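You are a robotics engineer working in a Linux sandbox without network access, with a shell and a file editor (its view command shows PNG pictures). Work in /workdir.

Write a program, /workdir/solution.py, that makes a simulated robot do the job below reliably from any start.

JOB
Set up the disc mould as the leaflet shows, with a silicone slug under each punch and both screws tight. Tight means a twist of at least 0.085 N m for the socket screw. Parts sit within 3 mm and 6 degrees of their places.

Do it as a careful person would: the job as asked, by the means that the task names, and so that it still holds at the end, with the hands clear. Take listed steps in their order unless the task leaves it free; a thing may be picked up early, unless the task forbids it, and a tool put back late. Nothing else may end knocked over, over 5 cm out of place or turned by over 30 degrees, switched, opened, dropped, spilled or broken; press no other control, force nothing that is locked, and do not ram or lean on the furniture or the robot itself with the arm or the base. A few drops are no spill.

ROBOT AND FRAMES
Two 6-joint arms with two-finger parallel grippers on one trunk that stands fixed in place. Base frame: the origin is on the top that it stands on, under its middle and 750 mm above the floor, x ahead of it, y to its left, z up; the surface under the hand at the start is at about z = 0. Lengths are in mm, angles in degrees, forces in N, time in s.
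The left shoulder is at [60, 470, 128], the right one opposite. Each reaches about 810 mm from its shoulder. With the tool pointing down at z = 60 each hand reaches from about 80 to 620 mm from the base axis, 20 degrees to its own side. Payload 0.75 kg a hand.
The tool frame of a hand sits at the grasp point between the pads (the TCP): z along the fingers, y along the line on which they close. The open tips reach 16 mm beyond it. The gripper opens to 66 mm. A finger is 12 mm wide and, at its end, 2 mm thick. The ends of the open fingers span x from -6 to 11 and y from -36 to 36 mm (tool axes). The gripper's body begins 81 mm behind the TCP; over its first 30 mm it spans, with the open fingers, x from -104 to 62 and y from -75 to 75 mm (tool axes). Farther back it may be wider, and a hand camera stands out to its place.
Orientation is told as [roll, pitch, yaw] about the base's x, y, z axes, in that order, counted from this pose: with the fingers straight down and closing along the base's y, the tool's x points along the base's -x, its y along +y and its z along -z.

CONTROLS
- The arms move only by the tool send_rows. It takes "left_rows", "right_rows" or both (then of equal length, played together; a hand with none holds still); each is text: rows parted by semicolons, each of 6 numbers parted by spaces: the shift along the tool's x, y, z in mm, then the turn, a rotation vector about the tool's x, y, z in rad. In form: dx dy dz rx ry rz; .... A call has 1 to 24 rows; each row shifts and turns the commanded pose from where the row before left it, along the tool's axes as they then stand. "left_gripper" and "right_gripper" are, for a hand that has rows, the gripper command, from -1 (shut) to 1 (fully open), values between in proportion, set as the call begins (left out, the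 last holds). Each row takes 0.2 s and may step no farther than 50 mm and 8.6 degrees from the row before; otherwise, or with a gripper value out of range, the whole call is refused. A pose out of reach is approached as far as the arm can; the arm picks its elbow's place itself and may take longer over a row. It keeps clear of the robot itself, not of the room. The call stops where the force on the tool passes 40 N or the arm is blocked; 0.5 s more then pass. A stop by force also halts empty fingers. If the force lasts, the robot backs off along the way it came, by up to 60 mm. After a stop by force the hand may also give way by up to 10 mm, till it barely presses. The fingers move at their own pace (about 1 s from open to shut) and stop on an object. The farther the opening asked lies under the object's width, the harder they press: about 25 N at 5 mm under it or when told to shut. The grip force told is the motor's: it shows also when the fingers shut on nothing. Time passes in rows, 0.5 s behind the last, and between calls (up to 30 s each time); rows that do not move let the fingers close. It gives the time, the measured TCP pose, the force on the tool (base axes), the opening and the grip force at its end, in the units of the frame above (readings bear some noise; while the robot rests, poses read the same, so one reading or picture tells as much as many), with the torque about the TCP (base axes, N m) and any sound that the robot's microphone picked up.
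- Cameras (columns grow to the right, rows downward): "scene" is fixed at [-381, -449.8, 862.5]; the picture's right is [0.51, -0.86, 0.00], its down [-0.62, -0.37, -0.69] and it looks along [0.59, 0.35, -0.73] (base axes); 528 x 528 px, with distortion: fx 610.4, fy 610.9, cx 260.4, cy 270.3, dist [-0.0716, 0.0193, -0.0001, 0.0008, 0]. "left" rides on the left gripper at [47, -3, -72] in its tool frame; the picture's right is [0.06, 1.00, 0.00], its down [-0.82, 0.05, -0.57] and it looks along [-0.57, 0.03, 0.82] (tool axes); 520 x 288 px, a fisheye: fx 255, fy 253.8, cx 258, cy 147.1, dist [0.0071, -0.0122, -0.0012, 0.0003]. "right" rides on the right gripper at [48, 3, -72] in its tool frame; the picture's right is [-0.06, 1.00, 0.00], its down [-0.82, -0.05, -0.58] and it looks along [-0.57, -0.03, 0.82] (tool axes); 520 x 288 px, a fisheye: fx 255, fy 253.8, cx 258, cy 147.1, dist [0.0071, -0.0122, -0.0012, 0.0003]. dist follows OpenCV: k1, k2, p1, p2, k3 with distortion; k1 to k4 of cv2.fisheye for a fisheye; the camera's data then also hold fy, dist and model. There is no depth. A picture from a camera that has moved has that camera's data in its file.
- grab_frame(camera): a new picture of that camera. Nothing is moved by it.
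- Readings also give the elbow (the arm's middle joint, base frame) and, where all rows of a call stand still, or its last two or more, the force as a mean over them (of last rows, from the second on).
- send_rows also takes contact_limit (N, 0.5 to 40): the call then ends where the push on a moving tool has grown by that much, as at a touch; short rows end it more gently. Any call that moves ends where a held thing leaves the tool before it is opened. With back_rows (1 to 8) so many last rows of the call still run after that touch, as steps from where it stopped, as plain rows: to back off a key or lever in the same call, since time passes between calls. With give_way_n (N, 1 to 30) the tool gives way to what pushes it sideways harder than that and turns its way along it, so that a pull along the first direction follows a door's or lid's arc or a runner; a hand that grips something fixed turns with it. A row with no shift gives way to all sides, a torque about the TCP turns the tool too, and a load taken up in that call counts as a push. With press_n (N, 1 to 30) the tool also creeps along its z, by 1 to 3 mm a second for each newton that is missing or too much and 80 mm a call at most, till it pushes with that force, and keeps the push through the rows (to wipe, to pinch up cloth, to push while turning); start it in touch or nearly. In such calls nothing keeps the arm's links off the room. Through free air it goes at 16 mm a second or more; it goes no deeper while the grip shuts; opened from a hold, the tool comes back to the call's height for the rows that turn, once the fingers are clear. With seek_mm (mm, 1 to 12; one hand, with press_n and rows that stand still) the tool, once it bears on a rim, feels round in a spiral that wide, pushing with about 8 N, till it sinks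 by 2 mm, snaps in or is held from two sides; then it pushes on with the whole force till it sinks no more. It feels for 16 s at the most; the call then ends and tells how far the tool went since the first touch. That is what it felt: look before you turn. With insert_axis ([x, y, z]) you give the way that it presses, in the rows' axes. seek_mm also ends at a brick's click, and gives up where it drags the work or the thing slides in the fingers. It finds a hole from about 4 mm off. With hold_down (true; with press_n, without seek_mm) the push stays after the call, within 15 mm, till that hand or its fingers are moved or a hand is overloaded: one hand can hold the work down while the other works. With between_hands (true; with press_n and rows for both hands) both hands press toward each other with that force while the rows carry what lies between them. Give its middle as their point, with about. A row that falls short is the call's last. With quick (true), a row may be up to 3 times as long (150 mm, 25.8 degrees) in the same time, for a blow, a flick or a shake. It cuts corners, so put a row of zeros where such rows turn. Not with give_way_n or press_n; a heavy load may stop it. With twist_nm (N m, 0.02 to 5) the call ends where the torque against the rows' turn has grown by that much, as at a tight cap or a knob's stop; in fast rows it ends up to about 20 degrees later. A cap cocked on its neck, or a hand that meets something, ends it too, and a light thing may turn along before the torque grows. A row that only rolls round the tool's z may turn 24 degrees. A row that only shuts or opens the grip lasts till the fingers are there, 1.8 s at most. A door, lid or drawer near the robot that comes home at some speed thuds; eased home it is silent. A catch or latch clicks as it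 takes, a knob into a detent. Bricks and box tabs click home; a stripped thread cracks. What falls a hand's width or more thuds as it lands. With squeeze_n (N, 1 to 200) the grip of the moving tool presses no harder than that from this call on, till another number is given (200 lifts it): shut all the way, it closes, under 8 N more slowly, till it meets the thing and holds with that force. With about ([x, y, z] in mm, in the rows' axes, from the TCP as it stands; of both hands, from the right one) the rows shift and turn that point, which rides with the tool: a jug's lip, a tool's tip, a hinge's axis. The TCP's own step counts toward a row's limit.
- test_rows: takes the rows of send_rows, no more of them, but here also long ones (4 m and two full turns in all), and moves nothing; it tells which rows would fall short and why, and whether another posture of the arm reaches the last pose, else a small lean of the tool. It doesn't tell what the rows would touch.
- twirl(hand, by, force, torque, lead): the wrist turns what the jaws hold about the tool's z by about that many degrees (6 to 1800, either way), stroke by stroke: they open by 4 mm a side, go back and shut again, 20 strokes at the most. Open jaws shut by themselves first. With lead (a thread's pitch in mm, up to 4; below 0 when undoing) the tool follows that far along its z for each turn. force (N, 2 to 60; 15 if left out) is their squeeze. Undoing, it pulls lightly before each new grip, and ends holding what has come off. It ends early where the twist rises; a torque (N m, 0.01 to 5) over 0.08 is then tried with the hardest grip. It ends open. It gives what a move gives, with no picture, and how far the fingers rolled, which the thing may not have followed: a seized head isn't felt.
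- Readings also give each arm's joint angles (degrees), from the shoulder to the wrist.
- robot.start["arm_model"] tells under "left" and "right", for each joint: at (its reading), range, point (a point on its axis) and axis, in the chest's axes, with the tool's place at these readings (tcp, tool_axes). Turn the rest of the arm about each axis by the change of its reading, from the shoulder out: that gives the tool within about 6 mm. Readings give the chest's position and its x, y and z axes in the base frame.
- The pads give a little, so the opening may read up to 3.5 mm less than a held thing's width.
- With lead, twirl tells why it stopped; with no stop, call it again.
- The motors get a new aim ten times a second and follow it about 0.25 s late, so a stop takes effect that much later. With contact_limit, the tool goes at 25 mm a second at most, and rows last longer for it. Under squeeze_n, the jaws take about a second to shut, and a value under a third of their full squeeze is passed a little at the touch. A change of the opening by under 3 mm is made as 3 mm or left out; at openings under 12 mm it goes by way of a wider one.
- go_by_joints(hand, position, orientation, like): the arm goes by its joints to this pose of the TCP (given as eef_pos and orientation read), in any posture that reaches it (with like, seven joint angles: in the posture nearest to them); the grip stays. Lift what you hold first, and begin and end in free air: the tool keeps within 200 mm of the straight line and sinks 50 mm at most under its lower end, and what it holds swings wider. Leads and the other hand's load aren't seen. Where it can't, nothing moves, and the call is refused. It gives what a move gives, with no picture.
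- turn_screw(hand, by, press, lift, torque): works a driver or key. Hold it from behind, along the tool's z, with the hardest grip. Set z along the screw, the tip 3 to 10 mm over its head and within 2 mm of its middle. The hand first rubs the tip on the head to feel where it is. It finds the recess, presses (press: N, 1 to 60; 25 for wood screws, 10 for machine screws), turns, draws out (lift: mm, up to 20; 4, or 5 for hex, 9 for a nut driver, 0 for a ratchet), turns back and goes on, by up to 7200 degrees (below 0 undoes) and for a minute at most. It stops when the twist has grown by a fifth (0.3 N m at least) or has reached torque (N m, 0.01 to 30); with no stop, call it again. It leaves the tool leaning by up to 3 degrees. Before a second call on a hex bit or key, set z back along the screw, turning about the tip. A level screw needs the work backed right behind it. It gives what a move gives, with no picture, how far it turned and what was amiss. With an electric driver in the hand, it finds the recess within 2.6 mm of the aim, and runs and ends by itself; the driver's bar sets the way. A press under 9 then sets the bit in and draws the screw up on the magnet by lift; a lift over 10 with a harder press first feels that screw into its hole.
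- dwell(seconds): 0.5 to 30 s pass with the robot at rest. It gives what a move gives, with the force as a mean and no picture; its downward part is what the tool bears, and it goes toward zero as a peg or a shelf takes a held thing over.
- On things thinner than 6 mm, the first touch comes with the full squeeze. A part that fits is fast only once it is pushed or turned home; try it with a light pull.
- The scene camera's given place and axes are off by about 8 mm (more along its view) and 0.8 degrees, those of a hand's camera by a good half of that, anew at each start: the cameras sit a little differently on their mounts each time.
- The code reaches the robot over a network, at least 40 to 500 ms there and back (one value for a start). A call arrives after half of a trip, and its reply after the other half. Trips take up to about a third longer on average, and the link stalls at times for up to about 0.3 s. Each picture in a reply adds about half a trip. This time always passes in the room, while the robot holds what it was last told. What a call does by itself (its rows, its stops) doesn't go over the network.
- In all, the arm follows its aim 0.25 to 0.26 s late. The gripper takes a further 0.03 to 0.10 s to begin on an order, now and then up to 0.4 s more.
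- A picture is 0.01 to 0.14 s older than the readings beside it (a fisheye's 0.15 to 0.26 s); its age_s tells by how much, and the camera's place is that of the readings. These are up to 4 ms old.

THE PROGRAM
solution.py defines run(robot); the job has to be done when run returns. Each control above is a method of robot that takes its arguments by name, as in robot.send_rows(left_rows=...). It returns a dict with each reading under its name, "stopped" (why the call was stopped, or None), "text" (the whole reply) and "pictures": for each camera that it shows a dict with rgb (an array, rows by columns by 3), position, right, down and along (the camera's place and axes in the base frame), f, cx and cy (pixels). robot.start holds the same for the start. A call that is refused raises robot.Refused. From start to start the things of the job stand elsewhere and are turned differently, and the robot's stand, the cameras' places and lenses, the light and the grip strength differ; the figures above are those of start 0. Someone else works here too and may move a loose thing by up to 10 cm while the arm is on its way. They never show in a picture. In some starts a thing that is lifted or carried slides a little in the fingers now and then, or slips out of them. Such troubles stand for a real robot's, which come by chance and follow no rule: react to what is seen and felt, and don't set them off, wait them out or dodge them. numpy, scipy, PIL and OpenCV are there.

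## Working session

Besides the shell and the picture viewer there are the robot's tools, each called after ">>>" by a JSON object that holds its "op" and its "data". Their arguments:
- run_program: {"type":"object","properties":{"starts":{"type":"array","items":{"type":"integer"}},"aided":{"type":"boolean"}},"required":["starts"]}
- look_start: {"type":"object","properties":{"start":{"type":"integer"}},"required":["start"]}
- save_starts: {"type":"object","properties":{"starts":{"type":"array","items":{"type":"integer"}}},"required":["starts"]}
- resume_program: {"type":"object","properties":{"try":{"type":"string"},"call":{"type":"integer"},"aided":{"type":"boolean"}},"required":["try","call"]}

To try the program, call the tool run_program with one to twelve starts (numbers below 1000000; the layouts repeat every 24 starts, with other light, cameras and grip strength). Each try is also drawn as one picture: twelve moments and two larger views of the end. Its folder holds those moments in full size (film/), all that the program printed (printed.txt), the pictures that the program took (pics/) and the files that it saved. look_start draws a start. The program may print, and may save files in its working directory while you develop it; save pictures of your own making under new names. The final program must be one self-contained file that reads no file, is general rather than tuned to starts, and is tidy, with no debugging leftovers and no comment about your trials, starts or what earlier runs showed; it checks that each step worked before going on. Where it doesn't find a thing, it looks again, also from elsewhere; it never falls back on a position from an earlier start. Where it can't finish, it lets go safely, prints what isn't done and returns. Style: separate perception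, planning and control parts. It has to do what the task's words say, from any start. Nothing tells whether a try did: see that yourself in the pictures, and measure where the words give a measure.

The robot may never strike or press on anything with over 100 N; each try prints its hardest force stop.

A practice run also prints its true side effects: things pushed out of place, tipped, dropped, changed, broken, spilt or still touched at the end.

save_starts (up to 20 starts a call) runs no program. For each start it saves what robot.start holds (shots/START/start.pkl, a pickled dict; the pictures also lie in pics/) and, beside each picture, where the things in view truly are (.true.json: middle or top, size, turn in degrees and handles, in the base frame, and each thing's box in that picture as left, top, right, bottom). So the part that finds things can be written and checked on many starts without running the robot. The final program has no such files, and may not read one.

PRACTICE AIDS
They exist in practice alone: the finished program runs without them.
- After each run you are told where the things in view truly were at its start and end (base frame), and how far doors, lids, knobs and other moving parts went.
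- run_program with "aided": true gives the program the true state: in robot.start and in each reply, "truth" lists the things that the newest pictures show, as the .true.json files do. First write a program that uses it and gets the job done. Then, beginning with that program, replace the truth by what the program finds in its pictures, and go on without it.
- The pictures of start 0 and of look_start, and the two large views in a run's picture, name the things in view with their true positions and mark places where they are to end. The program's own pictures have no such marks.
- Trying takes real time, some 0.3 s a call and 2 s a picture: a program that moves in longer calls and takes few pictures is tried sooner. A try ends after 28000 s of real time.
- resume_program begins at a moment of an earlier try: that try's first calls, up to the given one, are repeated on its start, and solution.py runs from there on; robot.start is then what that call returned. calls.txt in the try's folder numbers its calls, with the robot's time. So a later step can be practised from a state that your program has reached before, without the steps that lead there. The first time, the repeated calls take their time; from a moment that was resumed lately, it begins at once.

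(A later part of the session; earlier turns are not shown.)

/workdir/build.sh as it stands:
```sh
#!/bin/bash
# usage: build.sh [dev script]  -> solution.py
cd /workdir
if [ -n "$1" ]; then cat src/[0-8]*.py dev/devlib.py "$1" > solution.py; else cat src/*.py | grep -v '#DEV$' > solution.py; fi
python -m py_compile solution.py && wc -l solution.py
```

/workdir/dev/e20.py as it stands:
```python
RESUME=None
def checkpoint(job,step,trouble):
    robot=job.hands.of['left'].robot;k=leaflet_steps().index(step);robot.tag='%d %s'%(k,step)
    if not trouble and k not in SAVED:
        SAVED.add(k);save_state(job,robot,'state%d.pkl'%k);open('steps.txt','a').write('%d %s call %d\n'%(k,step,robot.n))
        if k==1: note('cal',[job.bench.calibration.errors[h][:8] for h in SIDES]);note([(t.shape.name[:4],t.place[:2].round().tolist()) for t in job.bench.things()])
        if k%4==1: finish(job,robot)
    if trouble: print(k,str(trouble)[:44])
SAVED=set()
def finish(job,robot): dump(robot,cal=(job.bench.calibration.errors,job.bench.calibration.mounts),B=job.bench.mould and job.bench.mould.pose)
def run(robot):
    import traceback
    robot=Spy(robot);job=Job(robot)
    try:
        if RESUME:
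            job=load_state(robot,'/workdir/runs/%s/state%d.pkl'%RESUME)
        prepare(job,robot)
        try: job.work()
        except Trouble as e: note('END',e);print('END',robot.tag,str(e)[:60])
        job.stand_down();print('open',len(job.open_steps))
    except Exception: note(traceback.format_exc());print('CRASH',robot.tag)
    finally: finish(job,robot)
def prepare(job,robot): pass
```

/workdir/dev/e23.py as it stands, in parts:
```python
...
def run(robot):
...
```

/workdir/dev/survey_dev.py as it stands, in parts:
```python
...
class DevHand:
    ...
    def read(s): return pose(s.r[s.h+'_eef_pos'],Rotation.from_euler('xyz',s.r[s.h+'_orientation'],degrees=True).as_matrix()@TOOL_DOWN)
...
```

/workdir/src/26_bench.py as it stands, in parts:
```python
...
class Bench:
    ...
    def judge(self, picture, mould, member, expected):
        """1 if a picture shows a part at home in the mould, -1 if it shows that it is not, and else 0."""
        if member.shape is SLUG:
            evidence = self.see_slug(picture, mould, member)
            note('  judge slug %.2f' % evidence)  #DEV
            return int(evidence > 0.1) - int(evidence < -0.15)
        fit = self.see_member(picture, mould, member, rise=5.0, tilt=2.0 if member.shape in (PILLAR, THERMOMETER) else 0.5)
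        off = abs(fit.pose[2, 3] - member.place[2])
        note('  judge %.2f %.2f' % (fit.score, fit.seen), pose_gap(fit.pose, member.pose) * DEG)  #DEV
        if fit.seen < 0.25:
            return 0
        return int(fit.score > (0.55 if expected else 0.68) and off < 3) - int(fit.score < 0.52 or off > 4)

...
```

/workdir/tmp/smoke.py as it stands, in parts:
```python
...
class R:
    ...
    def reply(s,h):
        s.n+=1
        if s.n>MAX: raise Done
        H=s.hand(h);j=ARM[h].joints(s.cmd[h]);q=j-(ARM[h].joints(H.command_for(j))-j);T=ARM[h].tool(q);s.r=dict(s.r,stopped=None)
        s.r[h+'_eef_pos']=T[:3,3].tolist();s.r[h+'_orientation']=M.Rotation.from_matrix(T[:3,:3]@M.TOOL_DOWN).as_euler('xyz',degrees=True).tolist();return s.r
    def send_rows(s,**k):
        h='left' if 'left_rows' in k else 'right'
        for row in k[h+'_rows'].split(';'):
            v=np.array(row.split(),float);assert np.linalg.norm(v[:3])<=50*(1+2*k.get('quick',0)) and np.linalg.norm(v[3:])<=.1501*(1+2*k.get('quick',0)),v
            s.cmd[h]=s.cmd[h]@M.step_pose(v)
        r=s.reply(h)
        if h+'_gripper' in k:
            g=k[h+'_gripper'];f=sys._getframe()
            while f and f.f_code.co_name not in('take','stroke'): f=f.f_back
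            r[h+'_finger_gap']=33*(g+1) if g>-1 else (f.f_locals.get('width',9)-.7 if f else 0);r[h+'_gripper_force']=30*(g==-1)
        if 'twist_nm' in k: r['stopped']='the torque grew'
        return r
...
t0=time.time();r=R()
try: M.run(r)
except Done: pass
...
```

```bash
cd /workdir && sed -i 's/tilt=2.0 if member.shape in (PILLAR, THERMOMETER) else 0.5/tilt=2.0 if member.shape is THERMOMETER else 0.5/' src/26_bench.py && cat src/24_find.py src/25_astray.py src/22_calib.py
```

```text
# ======================================================================================================
# Perception: finding things anywhere in a picture
# ======================================================================================================

BENCH_LOW, BENCH_HIGH = np.array([-130.0, -560.0]), np.array([520.0, 560.0])


def tints(rgb):
    """Red against green, blue against green (both logarithmic), and green."""
    logs = np.log(np.maximum(rgb, 0) + 8)
    return logs[..., 0] - logs[..., 1], logs[..., 2] - logs[..., 1], rgb[..., 1]


def has_colour(rgb, colour):
    red, blue, green = tints(rgb)
    neutral = (np.abs(red) < 0.13) & (np.abs(blue) < 0.16)
    mat = (red < -0.09) & (blue < 0.1)
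    return {"mat": mat,
            "mat or its sheen": mat | ((red < 0.03) & (np.abs(blue) < 0.16) & (green < 140)),
            "steel": neutral & (green > 45),
            "white": neutral & (green > 115),
            "red": red > 0.3,
            "blue": (red < -0.25) & (blue > 0.08),
            "brass": (red > -0.06) & ((blue < -0.25) | (green > 200)),
            "beige": (red > -0.06) & (red < 0.3) & (blue < 0.0) & (green > 70),
            "dark": neutral & (green < 60),
            "black": (np.abs(red) < 0.25) & (np.abs(blue) < 0.3)}[colour]


class Overhead:
    """A picture redrawn as a map of one level over the bench. Rows run along x and columns along y."""

    def __init__(self, picture, camera, level, cell):
        reach = 1.7 * (camera[2, 3] - level)
        low, high = np.maximum(camera[:2, 3] - reach, BENCH_LOW), np.minimum(camera[:2, 3] + reach, BENCH_HIGH)
        x, y = np.meshgrid(*[np.arange(a, max(b, a + 20), cell) for a, b in zip(low, high)], indexing="ij")
        self.eye, self.cell, self.points = camera[:3, 3], cell, np.dstack([x, y, np.full(x.shape, level)])
        pixels = picture.project(carry(inv(camera), self.points))
        self.rgb = picture.sample(pixels)
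        self.valid = picture.shows(pixels) & (norm(self.points[..., :2] - camera[:2, 3], axis=2) < reach)

    def edge_field(self, blur):
        """Edges as vectors of doubled angle and of length up to one, so that light and dark may be either way."""
        along_x, along_y = (cv2.Sobel(self.rgb, -1, *order, scale=0.125) for order in ((0, 1), (1, 0)))
        xx, xy, yy = ((a * b).sum(2) for a, b in ((along_x, along_x), (along_x, along_y), (along_y, along_y)))
        weight = cv2.erode(self.valid.astype(np.float32), np.ones((3, 3))) / (xx + yy + 6.0 ** 2)
        return [cv2.GaussianBlur(part * weight, (0, 0), blur) for part in (xx - yy, 2 * xy)]

    def peaks(self, values, least, count):
        """The cells of the highest local maxima."""
        cells = np.argwhere((values > least) & (values == cv2.dilate(values, np.ones((7, 7)))))
        return sorted(map(tuple, cells), key=lambda cell: -values[cell])[:count]

    def matches(self, shape, count, blur=0.7):
        """The upright poses at which the edges of the shape's top match best."""
        field_parts, valid = self.edge_field(blur), self.valid.astype(np.float32)
        points, tangents = shape.top_edges()
        half = int(norm(points[:, :2], axis=1).max() / self.cell) + 2
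        best, best_yaw = np.zeros(valid.shape, np.float32), np.zeros(valid.shape)
        for yaw in np.arange(0.0, 360.0 if shape is BOLSTER else 180.0, 4.0) if isinstance(shape, Block) else [0.0]:
            cells = np.round(carry(flat_pose(0, 0, yaw), points)[:, :2] / self.cell).astype(int) + half
            doubled = 2 * (np.arctan2(tangents[:, 1], tangents[:, 0]) + np.radians(yaw + 90))
            sums = []
            for image, weights in zip([*field_parts, valid], (np.cos(doubled), np.sin(doubled), 1.0)):
                kernel = np.zeros((2 * half + 1, 2 * half + 1), np.float32)
                np.add.at(kernel, tuple(cells.T), weights)
                sums.append(cv2.filter2D(image, -1, kernel / len(points), borderType=cv2.BORDER_CONSTANT))
            score = (sums[0] + sums[1]) / np.maximum(sums[2], 0.7)
            best, best_yaw = np.maximum(best, score), np.where(score > best, yaw, best_yaw)
        return [flat_pose(*self.points[cell][:2], best_yaw[cell], self.points[cell][2] - shape.height)
                for cell in self.peaks(best, 0.22, count)]


def colour_share(picture, points, colour, blockers=()):
    """The share of these points, given in the camera's frame, that show a colour; None if too few are in sight."""
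    pixels = picture.project(points)
    seen = picture.shows(pixels) & ~hidden_by(blockers, points, np.zeros(3))
    return has_colour(picture.sample(pixels[seen][None]), colour).mean() if seen.sum() > 5 else None


def has_its_colour(picture, shape, camera_part, blockers):
    return (colour_share(picture, carry(camera_part, shape.face()), shape.colour, blockers) or 0) > 0.5


def axis_of(shape):
    return line(UP, UP * (shape.height - 1), 16)[0]


def is_not_mat(picture, shape, camera_part, blockers):
    """The test for a part that is seen from the side, where it has lights and shades."""
    mat = colour_share(picture, carry(camera_part, axis_of(shape)), "mat", blockers)
    return mat is not None and mat < 0.5


def looks_like(picture, shape, camera_part, blockers):
    """Whether a thing's top has its colour, with the mat around it."""
    around = colour_share(picture, carry(camera_part, shape.surround(9)), "mat or its sheen",
                          [*blockers, Thing(shape, camera_part)])
    return has_its_colour(picture, shape, camera_part, blockers) and (around is None or around > 0.5)


def find_loose(picture, camera, shape, others, rough=False):
    """Fits of all things of one shape that stand on the mat, the best first. Rough is for an uncalibrated arm."""
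    flat = isinstance(shape, Block)
    cell = 2.5 if flat else float(np.clip((camera[2, 3] - shape.height) / 220, 0.7, 1.3))
    blockers, found = [other.seen_from(camera) for other in others], []
    for guess in Overhead(picture, camera, shape.height, cell).matches(shape, 5 if flat else 14):
        taken = others + [Thing(shape, camera @ fit.pose) for fit in found]
        if any(thing.shape.distance(carry(inv(thing.pose), guess[None, :3, 3] + 5 * UP))[0] < 7 for thing in taken):
            continue
        guess = inv(camera) @ guess
        if not looks_like(picture, shape, guess, blockers):
            continue
        covariance = spread_in(inv(guess), spread(9, 3)) if rough else spread((3, 3, 1.5), (0.4, 0.4, 3))
        starts = [pose(), flat_pose(0, 0, 180)] if shape is BOLSTER else [pose()]
        fit = max((fit_around(picture, shape, guess @ start, covariance, star(4, 4) if rough else [pose()],
                              COARSE if flat else FINE, blockers) for start in starts), key=lambda fit: fit.score)
        if fit.score > (0.72 if flat else 0.58) and fit.seen > 0.5 and looks_like(picture, shape, fit.pose, blockers):
            found.append(fit)
    return sorted(found, key=lambda fit: -fit.score)


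def paper_rim(picture, camera, others):
    """Points of the bench at which, going ahead, the mat gives way to paper."""
    view = Overhead(picture, camera, 0.0, 3.0)
    paper, mat = (has_colour(view.rgb, colour) & view.valid for colour in ("white", "mat"))
    paper |= has_colour(view.rgb, "beige") & (view.rgb[..., 1] > 170) & view.valid
    rim = np.roll(paper, -1, 0) & paper & ~np.roll(paper, 1, 0) & (np.roll(mat, 2, 0) | np.roll(mat, 4, 0))
    points = view.points[rim & (view.points[..., 0] > 180)]
    return points[~hidden_by(others, points, view.eye, 9.0)]


def fit_leaflet(rim):
    """The leaflet on its stand, which leans back from the longest straight part of the rim; None if there is none."""
    best = (25, None, None)
    for yaw in np.arange(-50.0, 50.0, 1.5):
        points = carry(flat_pose(0, 0, -yaw), rim)
        counts = np.convolve(np.bincount(np.clip(points[:, 0] / 3, 0, 400).astype(int), minlength=4), np.ones(4), "same")
        if counts.max() > best[0]:
            best = (counts.max(), yaw, points[np.abs(points[:, 0] - 3 * counts.argmax()) < 8])
    _, yaw, points = best
    if yaw is None:
        return None
    first, last = np.percentile(points[:, 1], (1, 99))
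    width = max(last - first, 2 * LEAFLET_WIDTH - (last - first)) + 30
    foot = flat_pose(0, 0, yaw) @ pose((np.median(points[:, 0]), (first + last) / 2, 0))
    return Thing(Block("leaflet", "white", 80.0, width, LEAFLET_HEIGHT),
                 foot @ pose(rotation=turn((0, np.radians(LEAFLET_LEAN), 0))) @ pose((40, 0, 0)))


# ======================================================================================================
# Perception: finding a part that has been dropped, in whatever pose
# ======================================================================================================

PLAIN = (BOLSTER, RETAINER, PRESS_PLATE, RACK)   # things against which a part shows
UNSEEN = 0.3   # the strangeness of a pixel that tells nothing


def mat_region(picture):
    """The pixels within the outline of the mat."""
    mat = cv2.erode((has_colour(picture.rgb, "mat") * picture.clear).astype(np.uint8), np.ones((11, 11)))
    return cv2.fillConvexPoly(mat, cv2.convexHull(cv2.findNonZero(mat)), 1) if mat.any() else mat


def strangeness(view, shape):
    """For each pixel, from 0 to 1: whether it may show a part of this shape that is not among the known things."""
    picture = view.picture
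    rows, columns = picture.lens.shape
    rays = 700 * picture.rays(np.dstack(np.meshgrid(np.arange(columns), np.arange(rows))).reshape(-1, 2).astype(float))

    def covered(things, swell):
        return hidden_by(things, rays, np.zeros(3), swell).reshape(rows, columns)

    plain = [thing for thing in view.blockers if thing.shape in PLAIN]
    blind = (picture.clear * mat_region(picture) == 0) | covered([t for t in view.blockers if t not in plain], 2.5)
    if isinstance(shape, Block):
        return np.where(blind, UNSEEN, has_colour(picture.rgb, shape.colour)).astype(np.float32)
    known = blind.astype(np.uint8)
    for thing in plain:
        known |= covered([thing], 2.5) & ~covered([thing], -2.5)
        for pixel in visible_edges(picture, thing.shape, thing.pose, ())[1]:
            cv2.circle(known, tuple(map(int, np.round(pixel))), 4, 1, -1)
    slope = sum((cv2.Sobel(picture.rgb, -1, *order, scale=0.125) ** 2).sum(2) for order in ((0, 1), (1, 0)))
    grain = max(6.0 ** 2, 16 * np.median(slope[~blind])) if not blind.all() else 1.0
    edges = np.clip(2 * slope / (slope + grain) - 0.6, 0, 1) * (cv2.dilate(known, np.ones((3, 3))) == 0)
    across = int(1.5 * shape.radius * picture.focal[0] / view.camera[2, 3]) | 1
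    filled = cv2.morphologyEx(edges, cv2.MORPH_CLOSE, cv2.getStructuringElement(cv2.MORPH_ELLIPSE, (across, across)))
    return np.maximum(filled, UNSEEN * known).astype(np.float32)


class Search:
    """A random search for the poses at which a shape covers what is strange in all the views."""

    def __init__(self, views, shape, others):
        self.views, self.shape, self.others = views, shape, others
        self.maps = [strangeness(view, shape) for view in views]
        self.random = np.random.default_rng(0)
        skin = shape.skin() - UP * shape.height / 2
        self.body = 0.9 * skin[np.linspace(0, len(skin) - 1, 30).astype(int)]

    def rate(self, middles, turns, blur):
        """How well each pose does. The middles are raised so that the shape stays out of the bench."""
        offsets = self.body @ turns.as_matrix().transpose(0, 2, 1)
        middles[:, 2] = np.maximum(middles[:, 2], -offsets[..., 2].min(1) / 0.9)
        total = -9.0 * (gaps_to(self.others, middles) == 0)
        for view, strange in zip(self.views, self.maps):
            pixels = view.picture.project(carry(inv(view.camera), middles[:, None] + offsets))
            total = total + np.log(view.picture.sample(pixels, cv2.GaussianBlur(strange, (0, 0), blur)).mean(1) + 0.1)
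        return total - len(self.views) * (np.log(UNSEEN + 0.1) + 0.002 * middles[:, 2])

    def places(self, low, high, count):
        """The middles that do best within these bounds, well apart from each other."""
        middles = np.vstack([self.random.uniform((*low, -40), (*high, 85), (20000, 3))
                             for _ in range(int(np.prod(high - low) / 200 ** 2) + 1)])
        rates = np.hstack([self.rate(part, Rotation.random(len(part), random_state=self.random), 3.0)
                           for part in np.split(middles, len(middles) // 10000)])
        places = []
        while len(places) < count and rates.max() > -0.2:
            places.append(middles[rates.argmax()])
            rates[norm((middles - places[-1])[:, :2], axis=1) < 35] = -np.inf
        return places

    def poses(self, place, count=2000, keep=60):
        """The poses that do best near a place, each also end over end; for a turned part also all ways round there."""
        size = norm(self.body, axis=1).max()
        middles = place + self.random.normal(0, 5 + size / 4, (count, 3))
        turns = Rotation.random(count, random_state=self.random)
        for scatter in (6.0, 4.0, 3.0, 2.0, 1.5, 1.0):
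            best = np.resize(np.argsort(-self.rate(middles, turns, scatter / 2 + 1))[:keep], count)
            noise = self.random.normal(0, scatter, (2, count, 3)) * (np.arange(count) >= keep)[:, None]
            middles, turns = middles[best] + noise[0], Rotation.from_rotvec(noise[1] / size) * turns[best]
        flips = [pose(rotation=turn((angle, 0, 0))) @ pose(-UP * self.shape.height / 2) for angle in (0, np.pi)]
        poses = [pose(middles[k], turns[k].as_matrix()) @ flip for k in range(0, keep, keep // 6) for flip in flips]
        ways = [(yaw, tilt) for tilt, step in ((18, 72), (54, 40), (88, 30), (126, 45), (165, 120)) for yaw in range(0, 360, step)]
        return poses + [tilted(self.shape, middles[0], *way) for way in ways if self.shape.rests]


def standing_poses(views, shape, level):
    """The poses at which single views show the top of a shape that stands at this level."""
    cell = 2.5 if isinstance(shape, Block) else 1.0
    return [guess for view in views
            for guess in Overhead(view.picture, view.camera, level + shape.height, cell).matches(shape, 5)
            if has_its_colour(view.picture, shape, inv(view.camera) @ guess, view.blockers)]


def gaps_to(things, points):
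    return np.min([thing.shape.distance(carry(inv(thing.pose), points)) for thing in things], axis=0)


def settled(shape, matrix, others):
    """The part at this pose, set right; None if it could not stay so, as it floats or lies inside other things."""
    middle = UP * shape.height / 2
    if isinstance(shape, Round) and len(shape.steps) == 1 and tilt_of(matrix) > 100:
        matrix = matrix @ pose(2 * middle, turn((np.pi, 0, 0)))
    part, low, skin = Thing(shape, at_rest(shape, matrix)), Thing(shape, on_bench(shape, matrix)), shape.skin() - middle
    core = carry(matrix, middle + skin - np.clip(skin, -4, 4))
    if core[:, 2].min() < -1 or gaps_to(others, core).min() == 0:
        return None
    if not is_propped(shape, matrix) and norm(low.middle - part.middle) < 4:
        return low
    return part if gaps_to(others, carry(matrix, middle + skin)).min() < 7 else None


def has_body_colour(views, part):
    """Whether a small part has its colour all along. Steel mirrors what is around it, and is not tested."""
    colour = {SCREW: "dark", SLUG: "white", PUNCH: "brass"}.get(part.shape)
    shares = [colour_share(view.picture, carry(inv(view.camera) @ part.pose, axis_of(part.shape)), colour, view.blockers)
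              for view in views if colour]
    return not colour or np.mean([share for share in shares if share is not None] or [0]) > 0.5


def find_astray(views, shape, place, others):
    """The part near a place that fits all the views best, or None. It may stand, lie or lean, also on other things."""
    middle = pose(UP * shape.height / 2)

    def fits_from(starts, degrees):
        starts = [start for start in starts if norm((start[:3, 3] - place)[:2]) < 170]
        fits = [fit_views(views, shape, start, spread_in(middle, spread(8, degrees)), COARSE) for start in starts]
        return [fit for fit in fits if fit.seen > 1.3 and has_body_colour(views, Thing(shape, fit.pose))
                and settled(shape, fit.pose, others)]

    def best_of(fits):
        return sorted(fits, key=lambda fit: -fit.support * (0.7 if is_propped(shape, fit.pose) else 1))[:1]

    levels = {round(thing.place[2] + thing.shape.height) for thing in others if thing.shape in PLAIN
              and thing.shape.distance(carry(inv(thing.pose), [place * (1, 1, 0)]))[0] < 100}
    fits = fits_from([guess for level in {0} | levels for guess in standing_poses(views, shape, level)], (0.5, 0.5, 5))
    search = Search(views, shape, others)
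    steps = [*np.diag([0, 0, 0, 0.4, 0.4, 0])[3:5], *np.diag([0, 0, 0, -0.4, -0.4, 0])[3:5],
             *np.outer((-0.25, 0, 0.25), [0, 0, shape.height, 0, 0, 0])]
    for spot in search.places(place[:2] - 100, place[:2] + 100, 3):
        for fit in best_of(fits_from(search.poses(spot), 20)):
            fits += fits_from([fit.pose @ middle @ step_pose(step) @ inv(middle) for step in steps], 20)
    fits = best_of([fit for fit in fits if fit.score > 0.58])
    note('astray', ['%.2f %.1f %.0f' % (fit.score, fit.seen, fit.support) for fit in fits])  #DEV
    return settled(shape, fits[0].pose, others) if fits else None


# ======================================================================================================
# Perception: where the hands truly are
# ======================================================================================================

MOUNT_SPREAD = ((4.0, 3.5, 5.5), 0.45)
READING_SPREAD = spread(0.35, 0.12)


def fit_mount(pictures, tool_camera):
    """The camera's true pose on the gripper and its covariance, from the fingers in its pictures."""
    covariance, guess, fingers = spread(*MOUNT_SPREAD), inv(tool_camera), Fingers(pictures[0].opening)
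    blend = copy.copy(pictures[0])
    blend.rgb = np.mean([picture.rgb for picture in pictures], axis=0)
    starts = [pose(shift) for shift in itertools.product(range(-12, 13, 4), range(-10, 11, 4), (-10, 0, 10))]
    best = fit_around(blend, fingers, guess, covariance, starts, COARSE)
    if best.score < 0.5:
        raise Trouble("the hand camera does not show the fingers")
    fits = [fit_shape(picture, fingers, guess, covariance, start=best.pose) for picture in pictures]
    best = max(fits, key=lambda fit: fit.score)
    fits = [fit for fit in fits if fit.score > 0.9 * best.score]
    step = np.mean([step_of(inv(best.pose) @ fit.pose) for fit in fits], axis=0)
    return inv(best.pose @ step_pose(step)), inv(inv(covariance) + 2 * best.information)


@dataclass
class Sighting:
    """A flat part on the bench, as one picture shows it."""
    side: str
    joints: np.ndarray
    fit: Fit
    landmark: Thing


class Calibration:
    """Turns joint readings into true poses. It learns the arms' errors from flat parts seen from several places.

    Per arm it estimates six joint offsets, the sag of shoulder and elbow, and a small step of the camera's mount.
    """

    SIZE = 14

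    def __init__(self, arms):
        self.arms = arms
        self.errors = {side: np.zeros(self.SIZE) for side in arms}
        self.mounts, self.priors = {}, {}
        self.sightings = []

    def set_mount(self, side, tool_camera, covariance):
        self.mounts[side] = tool_camera
        prior = np.diag(np.r_[1.2, 0.8, 0.8, 3.0, 1.5, 2.0, 0.5, 0.5, np.ones(6)] ** 2)
        prior[8:, 8:] = covariance
        self.priors[side] = inv(prior)

    def mount(self, side):
        return step_pose(self.errors[side][8:]) @ self.mounts[side]

    def error_map(self, side, joints):
        """The joints' errors per unit of the first eight estimated values."""
        _, points, _ = self.arms[side].chain(joints)
        levers = [norm((points[4] - points[k])[:2]) / 300 - typical for k, typical in ((1, 1.3), (2, 0.9))]
        return np.c_[np.eye(6), np.eye(6)[:, 1:3] * levers]

    def offset(self, side, joints):
        return self.error_map(side, joints) @ self.errors[side][:8]

    def tool(self, side, joints):
        """The true pose of the tool at these joint readings."""
        return self.arms[side].tool(joints + self.offset(side, joints))

    def camera(self, picture):
        return self.tool(picture.side, picture.joints) @ self.mount(picture.side)

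    def joints(self, side, tool):
        """The joint readings at which the tool truly has this pose."""
        true = self.arms[side].joints(tool)
        return true - self.offset(side, true - self.offset(side, true))

    def add(self, picture, fit, landmark):
        self.sightings.append(Sighting(picture.side, picture.joints, fit, landmark))
        for _ in range(2):
            self.improve()

    def improve(self):
        """One Gauss-Newton step on the arms' errors and the landmarks' places."""
        landmarks = list({id(s.landmark): s.landmark for s in self.sightings}.values())
        first = {side: k * self.SIZE for k, side in enumerate(self.arms)}
        base = self.SIZE * len(self.arms)
        size = base + 3 * len(landmarks)
        normal, pull = 1e-6 * np.eye(size), np.zeros(size)
        for side, prior in self.priors.items():
            own = slice(first[side], first[side] + self.SIZE)
            normal[own, own] += prior
            pull[own] -= prior @ self.errors[side]
        for sighting in self.sightings:
            side, error_map = sighting.side, self.error_map(sighting.side, sighting.joints)
            true = sighting.joints + error_map @ self.errors[side][:8]
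            tool_part = self.mount(side) @ sighting.fit.pose
            seen = self.arms[side].tool(true) @ tool_part
            miss = step_of(inv(sighting.landmark.pose) @ seen)
            slopes = np.zeros((6, size))
            by_joints = np.kron(np.eye(2), seen[:3, :3].T) @ self.arms[side].jacobian(true, seen[:3, 3])
            slopes[:, first[side]:first[side] + self.SIZE] = np.c_[by_joints @ error_map, adjoint(inv(tool_part))]
            at = base + 3 * landmarks.index(sighting.landmark)
            slopes[(0, 1, 5), (at, at + 1, at + 2)] = -1
            weight = inv(inv(sighting.fit.information + inv(spread(50, 20))) + spread_in(inv(tool_part), READING_SPREAD))
            weight /= 1 + miss @ weight @ miss / 60 * (len(self.sightings) > 6)
            normal += slopes.T @ weight @ slopes
            pull -= slopes.T @ weight @ miss
        step = np.linalg.solve(normal, pull)
        for side in self.arms:
            self.errors[side] += step[first[side]:first[side] + self.SIZE]
        for landmark, (x, y, yaw) in zip(landmarks, step[base:].reshape(-1, 3)):
            landmark.pose = landmark.pose @ flat_pose(x, y, np.degrees(yaw))
```

```bash
cd /workdir && cat dev/e23.py; sed -i "s/not in('take','stroke')/not in('grip','stroke')/" tmp/smoke.py; ./build.sh dev/e20.py && timeout 550 python tmp/smoke.py 034_start46 2>&1 | tail -32
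```

```text
def checkpoint(*a): pass
def run(robot):
    import traceback
    robot=Spy(robot);job=load_state(robot,'/workdir/runs/034_start41/state9.pkl');OUT=[]
    try:
        F=job.fitter;bench=job.bench;seat=leaflet_steps()[9].seat;screw=job.members[seat]
        turner=F.come_to_screw(screw);hand=turner.hand;h=hand.side
        def yaw():
            hand.look();t=true_of(seat,bench);return t[0][2] if t else None
        def squeeze(n): hand.send(np.zeros((1,6)),squeeze_n=n)
        def rec(tag):
            T=read_pose(hand.reply,h);OUT.append((tag,hand.joints[5]*hand.arm.sign,hand.arm.joints(hand.command)[5]*hand.arm.sign,np.dot(hand.reply[h+'_moment'],T[:3,2]),hand.opening,hand.squeeze,hand.reply['clock']))
        plain=hand.set_opening
        def opening(o):
            plain(o)
            if o==0 and hand.squeeze<15: hand.send(np.zeros((4,6)))
        hand.set_opening=opening
        squeeze(20);F.run_down(turner,screw,SCREW_HOME);note('down',yaw(),turner.squeeze)
        for sq,n in((20,20),(23,12)):
            squeeze(sq)
            for k in range(n):
                if k%4==0: F.look_again(turner,screw);note('Y',sq,k,yaw(),turner.squeeze)
                turner.stroke(Turner.SLOW)
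            F.look_again(turner,screw);note('Y',sq,n,yaw(),turner.squeeze)
        squeeze(200)
        def grip():
            hand.slide(turner.start,5);hand.regain_step();hand.home_in(carry(turner.start,PINCH))
        grip();turner.roll(120,20);hand.set_opening(0);turner.roll(-110,4);hand.set_opening(20);F.look_again(turner,screw);note('undone',yaw())
        grip();hand.set_opening(0)
        for k in range(150):
            turner.roll(1.0 if k>20 else 2.5,8);rec(('slow',yaw() if k%2 else None))
        hand.relax();hand.set_opening(20);F.look_again(turner,screw);note('end',yaw())
        grip()
        for k in range(30): turner.roll(1.0,8);rec(('free',None))
    except Exception: note(traceback.format_exc());print('CRASH')
    finally: dump(robot,out=OUT)
2872 solution.py
1720 == set in the slug at (-48.0, 0.0) recover
1722 == set in the slug at (-48.0, 0.0) 
1741 == set in the punch at (-48.0, 0.0) 
1770 TROUBLE NoSlug there is no slug under the punch
13 this grasp of the slug does not suit its sea
14 there is no slug under the punch
11 the slug is not home
14 the punch is not where it was
14 there is no slug under the punch
11 the slug is not home
14 the punch is not where it was
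14 there is no slug under the punch
11 the slug is not home
14 there is no slug under the punch
11 the slug is not home
14 there is no slug under the punch
11 the slug is not home
14 there is no slug under the punch
11 the slug is not home
14 there is no slug under the punch
11 the slug is not home
14 there is no slug under the punch
11 the slug is not home
14 there is no slug under the punch
11 the slug is not home
14 there is no slug under the punch
11 the slug is not home
14 there is no slug under the punch
11 the slug is not home
END 14 set in the punch at (-48.0, 0.0) there is no slug under the punch
open 7
calls 1786 294 s
```

```bash
cd /workdir && python - <<'E'
s=open('tmp/smoke.py').read()
s=s.replace("try: M.run(r)","""if len(sys.argv)>3:
    M.RESUME=(sys.argv[1],int(sys.argv[3]))
    def prep(job,robot):
        for h,H in job.hands.of.items():
            r.cmd[h]=H.command
            for k,v in H.reply.items():
                if k.startswith(h): r.r[k]=v
        robot.last=r.r
    M.prepare=prep
try: M.run(r)""")
open('tmp/smoke.py','w').write(s)
E
timeout 550 python tmp/smoke.py 034_start46 400 19 2>&1 | tail -12; grep -v "gap " /tmp/smoke/notes.txt | cut -c1-170 | head -70
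```

```text
   0 == set in the press plate at (-12.0, 0.0) 
  57 == set in the thermometer at (88.0, 0.0) 
open 0
calls 96 7 s
   0 == set in the press plate at (-12.0, 0.0) 
   2  take press plate left 0 180 [308.7  110.48  -0.  ] 0
   6   spare press plate 0.95 0.65 [ 0.16 -0.33 -0.81 -0.03 -0.03 -0.02]
   8   spare press plate 0.94 0.65 [ 0.21 -0.47  0.15 -0.07 -0.04  0.02]
  11   shut 49.3 30 [-0.   -0.01  0.01]
  13   held 0.91 0.58 [ 0.38  0.   -0.4  -0.16  0.14  0.3 ] slid 0.91 [ 0.78 -0.   -0.54 -0.08  0.06  0.3 ] 49.3 
  16   held 0.90 0.58 [ 0.29 -0.01 -0.42 -0.13  0.18  0.29] slid 0.90 [ 0.61 -0.01 -0.56 -0.06  0.14  0.29] 49.3 
  16   group bolster 0.77 0.22 [-0.21 -0.3  -0.16 -0.51  0.28 -0.26]
  19   held 0.91 0.58 [ 0.3   0.   -0.38 -0.11  0.15  0.29] slid 0.91 [ 0.62  0.   -0.49 -0.04  0.09  0.29] 49.3 
  19   group bolster 0.00 0.00 [ 0.  0. -0. -0.  0. -0.]
  19   peck (0, 0) [-0.76 -0.67  8.62 -0.02 -0.08  0.07]
  36      sunk -1.6 lag 0.0 0.7
  36   sunk to 64.4
  39      centred [ 0.57  0.43 -2.04]
  43   group bolster 0.89 0.61 [ 1.94  2.33 -0.3  -0.05 -0.14 -0.37]
  43   judge 0.90 0.55 [ 0.03  0.01 -0.07  0.06 -0.15 -0.04]
  48   play 0.34 0.38 0.35 50 [ 1.72  3.74  0.03 -0.   -0.   -0.34] [-205.16   75.28]
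  51   play 0.13 0.06 0.20 58 [-0.95  1.09 -0.03  0.    0.    0.25] [-205.16   75.28]
  54   play 0.29 0.54 0.29 105 [-1.92  2.14  0.02 -0.    0.    0.07] [-205.16   75.28]
  57   play 0.29 0.32 0.23 97 [ 1.25  2.84 -0.    0.    0.    0.8 ] [-205.16   75.28]
  57 == set in the thermometer at (88.0, 0.0) 
  57  take thermometer right 16 15 [ 326.11 -397.19    4.  ] 0
  61   group rack 0.91 0.99 [-0.56 -0.4  -0.5   0.48  0.04 -0.02]
  61   spare thermometer 0.79 0.80 [-0.35 -0.06  0.11 -0.01 -0.08 -0.  ]
  63   spare thermometer 0.79 0.78 [-0.22  0.06  0.23 -0.   -0.07 -0.  ]
  66   shut 28.5 30 [-0.    0.   -0.01]
  68   held 0.87 0.72 [-0.47 -0.   -0.24  0.16 -1.32 -0.07] slid 0.88 [-0.45  0.   -0.29  0.17 -1.35 -0.1 ] 28.5 
  71   held 0.82 0.72 [-0.32  0.08 -0.67  0.01 -1.33  0.02] slid 0.84 [-0.18  0.09 -0.97  0.02 -1.3   0.08] 28.5 
  71   group bolster 0.81 0.66 [ 0.03  0.38 -0.12 -1.13 -0.24 -0.77]
  71   target 0.90 0.17 [-0.08 -0.11  0.07]
  73   held 0.85 0.72 [-0.23  0.05 -0.82 -0.05 -1.06  0.04] slid 0.87 [-0.03  0.07 -1.25 -0.03 -1.03  0.1 ] 28.5 
  73   group bolster 0.75 0.65 [-0.08 -0.05 -0.44 -0.75 -0.13 -0.12]
  73   target 0.87 0.16 [-0.09 -0.15  0.13]
  73   peck (0, 0) [ 1.16  0.63 10.2  -0.24 -0.07 -0.01]
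  88      sunk -1.9 lag 0.0 -5.6
  88   sunk to 6.1
  92   group bolster 0.69 0.97 [-0.51  0.45 -0.72 -0.99  0.31 -0.75]
  92   judge 0.79 0.89 [ 0.03 -0.09  1.34  0.11  0.79  0.  ]
```

```bash
cd /workdir && cat build.sh && wc -l src/*.py && ls runs | tail -20 && cat dev/e20.py && cat src/90_run.py
```

```text
#!/bin/bash
# usage: build.sh [dev script]  -> solution.py
cd /workdir
if [ -n "$1" ]; then cat src/[0-8]*.py dev/devlib.py "$1" > solution.py; else cat src/*.py | grep -v '#DEV$' > solution.py; fi
python -m py_compile solution.py && wc -l solution.py
   102 src/00_head.py
   307 src/10_shapes.py
   200 src/20_picture.py
   115 src/22_calib.py
   150 src/24_find.py
   148 src/25_astray.py
   350 src/26_bench.py
    90 src/30_kin.py
    92 src/32_plan.py
   318 src/34_grasp.py
   181 src/50_hand.py
   155 src/52_insert.py
   444 src/60_fitter.py
   151 src/70_job.py
    13 src/90_run.py
  2816 total
033_start19
033_start2
033_start20
033_start21
033_start22
033_start23
034_start41
034_start42
034_start43
034_start44
034_start45
034_start46
034_start47
034_start48
034_start49
034_start50
034_start51
034_start52
035_start41
036_start41
RESUME=None
def checkpoint(job,step,trouble):
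    robot=job.hands.of['left'].robot;k=leaflet_steps().index(step);robot.tag='%d %s'%(k,step)
    if not trouble and k not in SAVED:
        SAVED.add(k);save_state(job,robot,'state%d.pkl'%k);open('steps.txt','a').write('%d %s call %d\n'%(k,step,robot.n))
        if k==1: note('cal',[job.bench.calibration.errors[h][:8] for h in SIDES]);note([(t.shape.name[:4],t.place[:2].round().tolist()) for t in job.bench.things()])
        if k%4==1: finish(job,robot)
    if trouble: print(k,str(trouble)[:44])
SAVED=set()
def finish(job,robot): dump(robot,cal=(job.bench.calibration.errors,job.bench.calibration.mounts),B=job.bench.mould and job.bench.mould.pose)
def run(robot):
    import traceback
    robot=Spy(robot);job=Job(robot)
    try:
        if RESUME:
            job=load_state(robot,'/workdir/runs/%s/state%d.pkl'%RESUME)
        prepare(job,robot)
        try: job.work()
        except Trouble as e: note('END',e);print('END',robot.tag,str(e)[:60])
        job.stand_down();print('open',len(job.open_steps))
    except Exception: note(traceback.format_exc());print('CRASH',robot.tag)
    finally: finish(job,robot)
def prepare(job,robot): pass


def run(robot):
    job = Job(robot)
    try:
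        job.work()
    except Trouble as trouble:
        print(f"Stopped: {trouble}.")
    try:
        job.stand_down()
    except Trouble as trouble:
        print(f"The hands are not clear: {trouble}.")
    print("Not done: " + "; ".join(map(str, job.open_steps)) + "." if job.open_steps else "The mould is set up.")
```

```bash
cd /workdir && cat src/70_job.py
```

```text
# ======================================================================================================
# The job
# ======================================================================================================

SEATS = ([Seat(INSERT, place, 28.0, 10.0) for place in POCKETS[::-1]]
         + [Seat(RETAINER, PLATE_MIDDLE, 49.6, 28.0)]
         + [Seat(SCREW, place, 40.0, 26.0) for place in SCREW_HOLES]
         + [Seat(SLUG, place, 49.6, 30.3, fall=14.5) for place in POCKETS]
         + [Seat(PUNCH, place, 49.6, 41.2) for place in POCKETS]
         + [Seat(PILLAR, place, 40.0, 10.0) for place in PILLAR_HOLES]
         + [Seat(PRESS_PLATE, PLATE_MIDDLE, 89.3, 68.0)]
         + [Seat(THERMOMETER, THERMOMETER_HOLE, 28.0, 10.0)])


@dataclass(frozen=True)
class Step:
    action: str
    seat: Seat = None

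    def __str__(self):
        if self.seat is None:
            return f"{self.action} the bench"
        return f"{self.action} the {self.seat.shape.name} at {self.seat.place}"


def leaflet_steps():
    """The steps in the leaflet's order. Both screws are started before either is tightened."""
    steps, screws = [Step("survey")], [seat for seat in SEATS if seat.shape is SCREW]
    for seat in SEATS:
        steps += [Step("set in", seat)] + [Step("start", seat)] * (seat in screws)
        if seat is screws[-1]:
            steps += [Step("tighten", screw) for screw in screws[::-1]]
    return steps


class Job:
    """Works through the steps, and recovers from their troubles."""

    ATTEMPTS = 14

    def __init__(self, robot):
        self.bench = Bench(Calibration({side: Arm(side) for side in SIDES}))
        self.hands = Hands(robot, self.bench)
        self.scout, self.fitter = Scout(self.hands, robot.start), Fitter(self.hands)
        self.members = {}
        self.done = set()

    @property
    def open_steps(self):
        return [step for step in leaflet_steps() if step not in self.done]

    def set_in(self, seat):
        """Gets a part into its seat and sees that it is home. A part that was lost there is looked for first."""
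        fitter, felt = self.fitter, False
        if not self.hands.carrier and not fitter.was_at_seat:
            self.fetch(seat)
        if self.hands.carrier:
            felt = fitter.set_in(seat)
        home, cocked = (True, None) if felt and seat.shape is SCREW else self.scout.inspect(seat, felt)
        fitter.was_at_seat = home or cocked is not None
        if cocked:
            fitter.take(seat, [cocked], look=False)
        if not home:
            raise Trouble(f"the {seat.shape.name} is not home")
        if seat.shape is PRESS_PLATE:
            self.centre(seat)
        fitter.was_at_seat = False
        self.members[seat] = Thing(seat.shape, seat.at(seat.home))
        self.bench.mould.members.append(self.members[seat])

    def centre(self, seat):
        """The pillars have play in their holes, so the plate on them is measured, and shifted if it lies off its place."""
        for tolerance in (1.6, 1.9, 2.2, 2.5):
            lying = self.scout.measure(seat)
            if lying is None or norm(lying[:2, 3] - seat.place) < tolerance:
                return
            self.fitter.shift(seat, lying)
        raise Trouble(f"the {seat.shape.name} lies off its place")

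    def fetch(self, seat):
        try:
            self.scout.provide(seat.shape, sum(other.shape is seat.shape and other not in self.members for other in SEATS))
        except Absent:
            self.fitter.was_at_seat = True
            raise
        self.fitter.take(seat, self.bench.spares(seat.shape))

    def doubt(self, seat):
        """Takes back that a seat is filled, until a look shows it to be."""
        self.bench.mould.members.remove(self.members.pop(seat))
        self.done -= {step for step in self.done if step.seat is seat}
        self.fitter.was_at_seat = True
        self.bench.missed_at = self.bench.mould.place

    def do(self, step):
        if step.action == "survey":
            self.scout.survey()
        elif step.action == "set in":
            self.set_in(step.seat)
        elif step.action == "start":
            self.fitter.start_screw(self.members[step.seat])
        elif not self.fitter.tighten(self.members[step.seat]):
            print(f"Not confirmed: the screw at {step.seat.place} is down, but the fingers slip before its twist is felt.")
        self.done.add(step)

    def recover(self, step, trouble):
        self.hands.withdraw()
        if isinstance(trouble, MouldMoved):
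            self.scout.search_mould()
        if isinstance(trouble, Askew) and self.hands.carrier:
            self.fitter.put_down(step.seat)
        if isinstance(trouble, NoSlug):
            self.doubt(next(seat for seat in SEATS if seat.shape is SLUG and seat.place == step.seat.place))
        if isinstance(trouble, Absent) and step.action == "start":
            self.doubt(step.seat)

    def work(self):
        failures, trouble = Counter(), None
        while self.open_steps:
            step = self.open_steps[0]
            note('==', step, 'recover' if trouble else '')  #DEV
            checkpoint(self, step, trouble)  #DEV
            try:
                if trouble:
                    self.recover(step, trouble)
                else:
                    self.do(step)
                trouble = None
            except Trouble as error:
                note('TROUBLE', type(error).__name__, error)  #DEV
                trouble = error
                failures[step] += 1
                if failures[step] >= self.ATTEMPTS:
                    raise

    def stand_down(self):
        """Puts down what a hand still holds, and takes the hands clear."""
        for _ in range(3):
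            try:
                self.hands.withdraw()
                if self.hands.carrier:
                    self.fitter.put_down(self.open_steps[0].seat)
                self.hands.park()
                return
            except Trouble as trouble:
                print(f"While taking the hands clear: {trouble}.")
        if self.hands.carrier and self.hands.carrier is self.hands.at_work:
            Probe(self.hands.carrier).sink(0)
            self.fitter.let_go()
```

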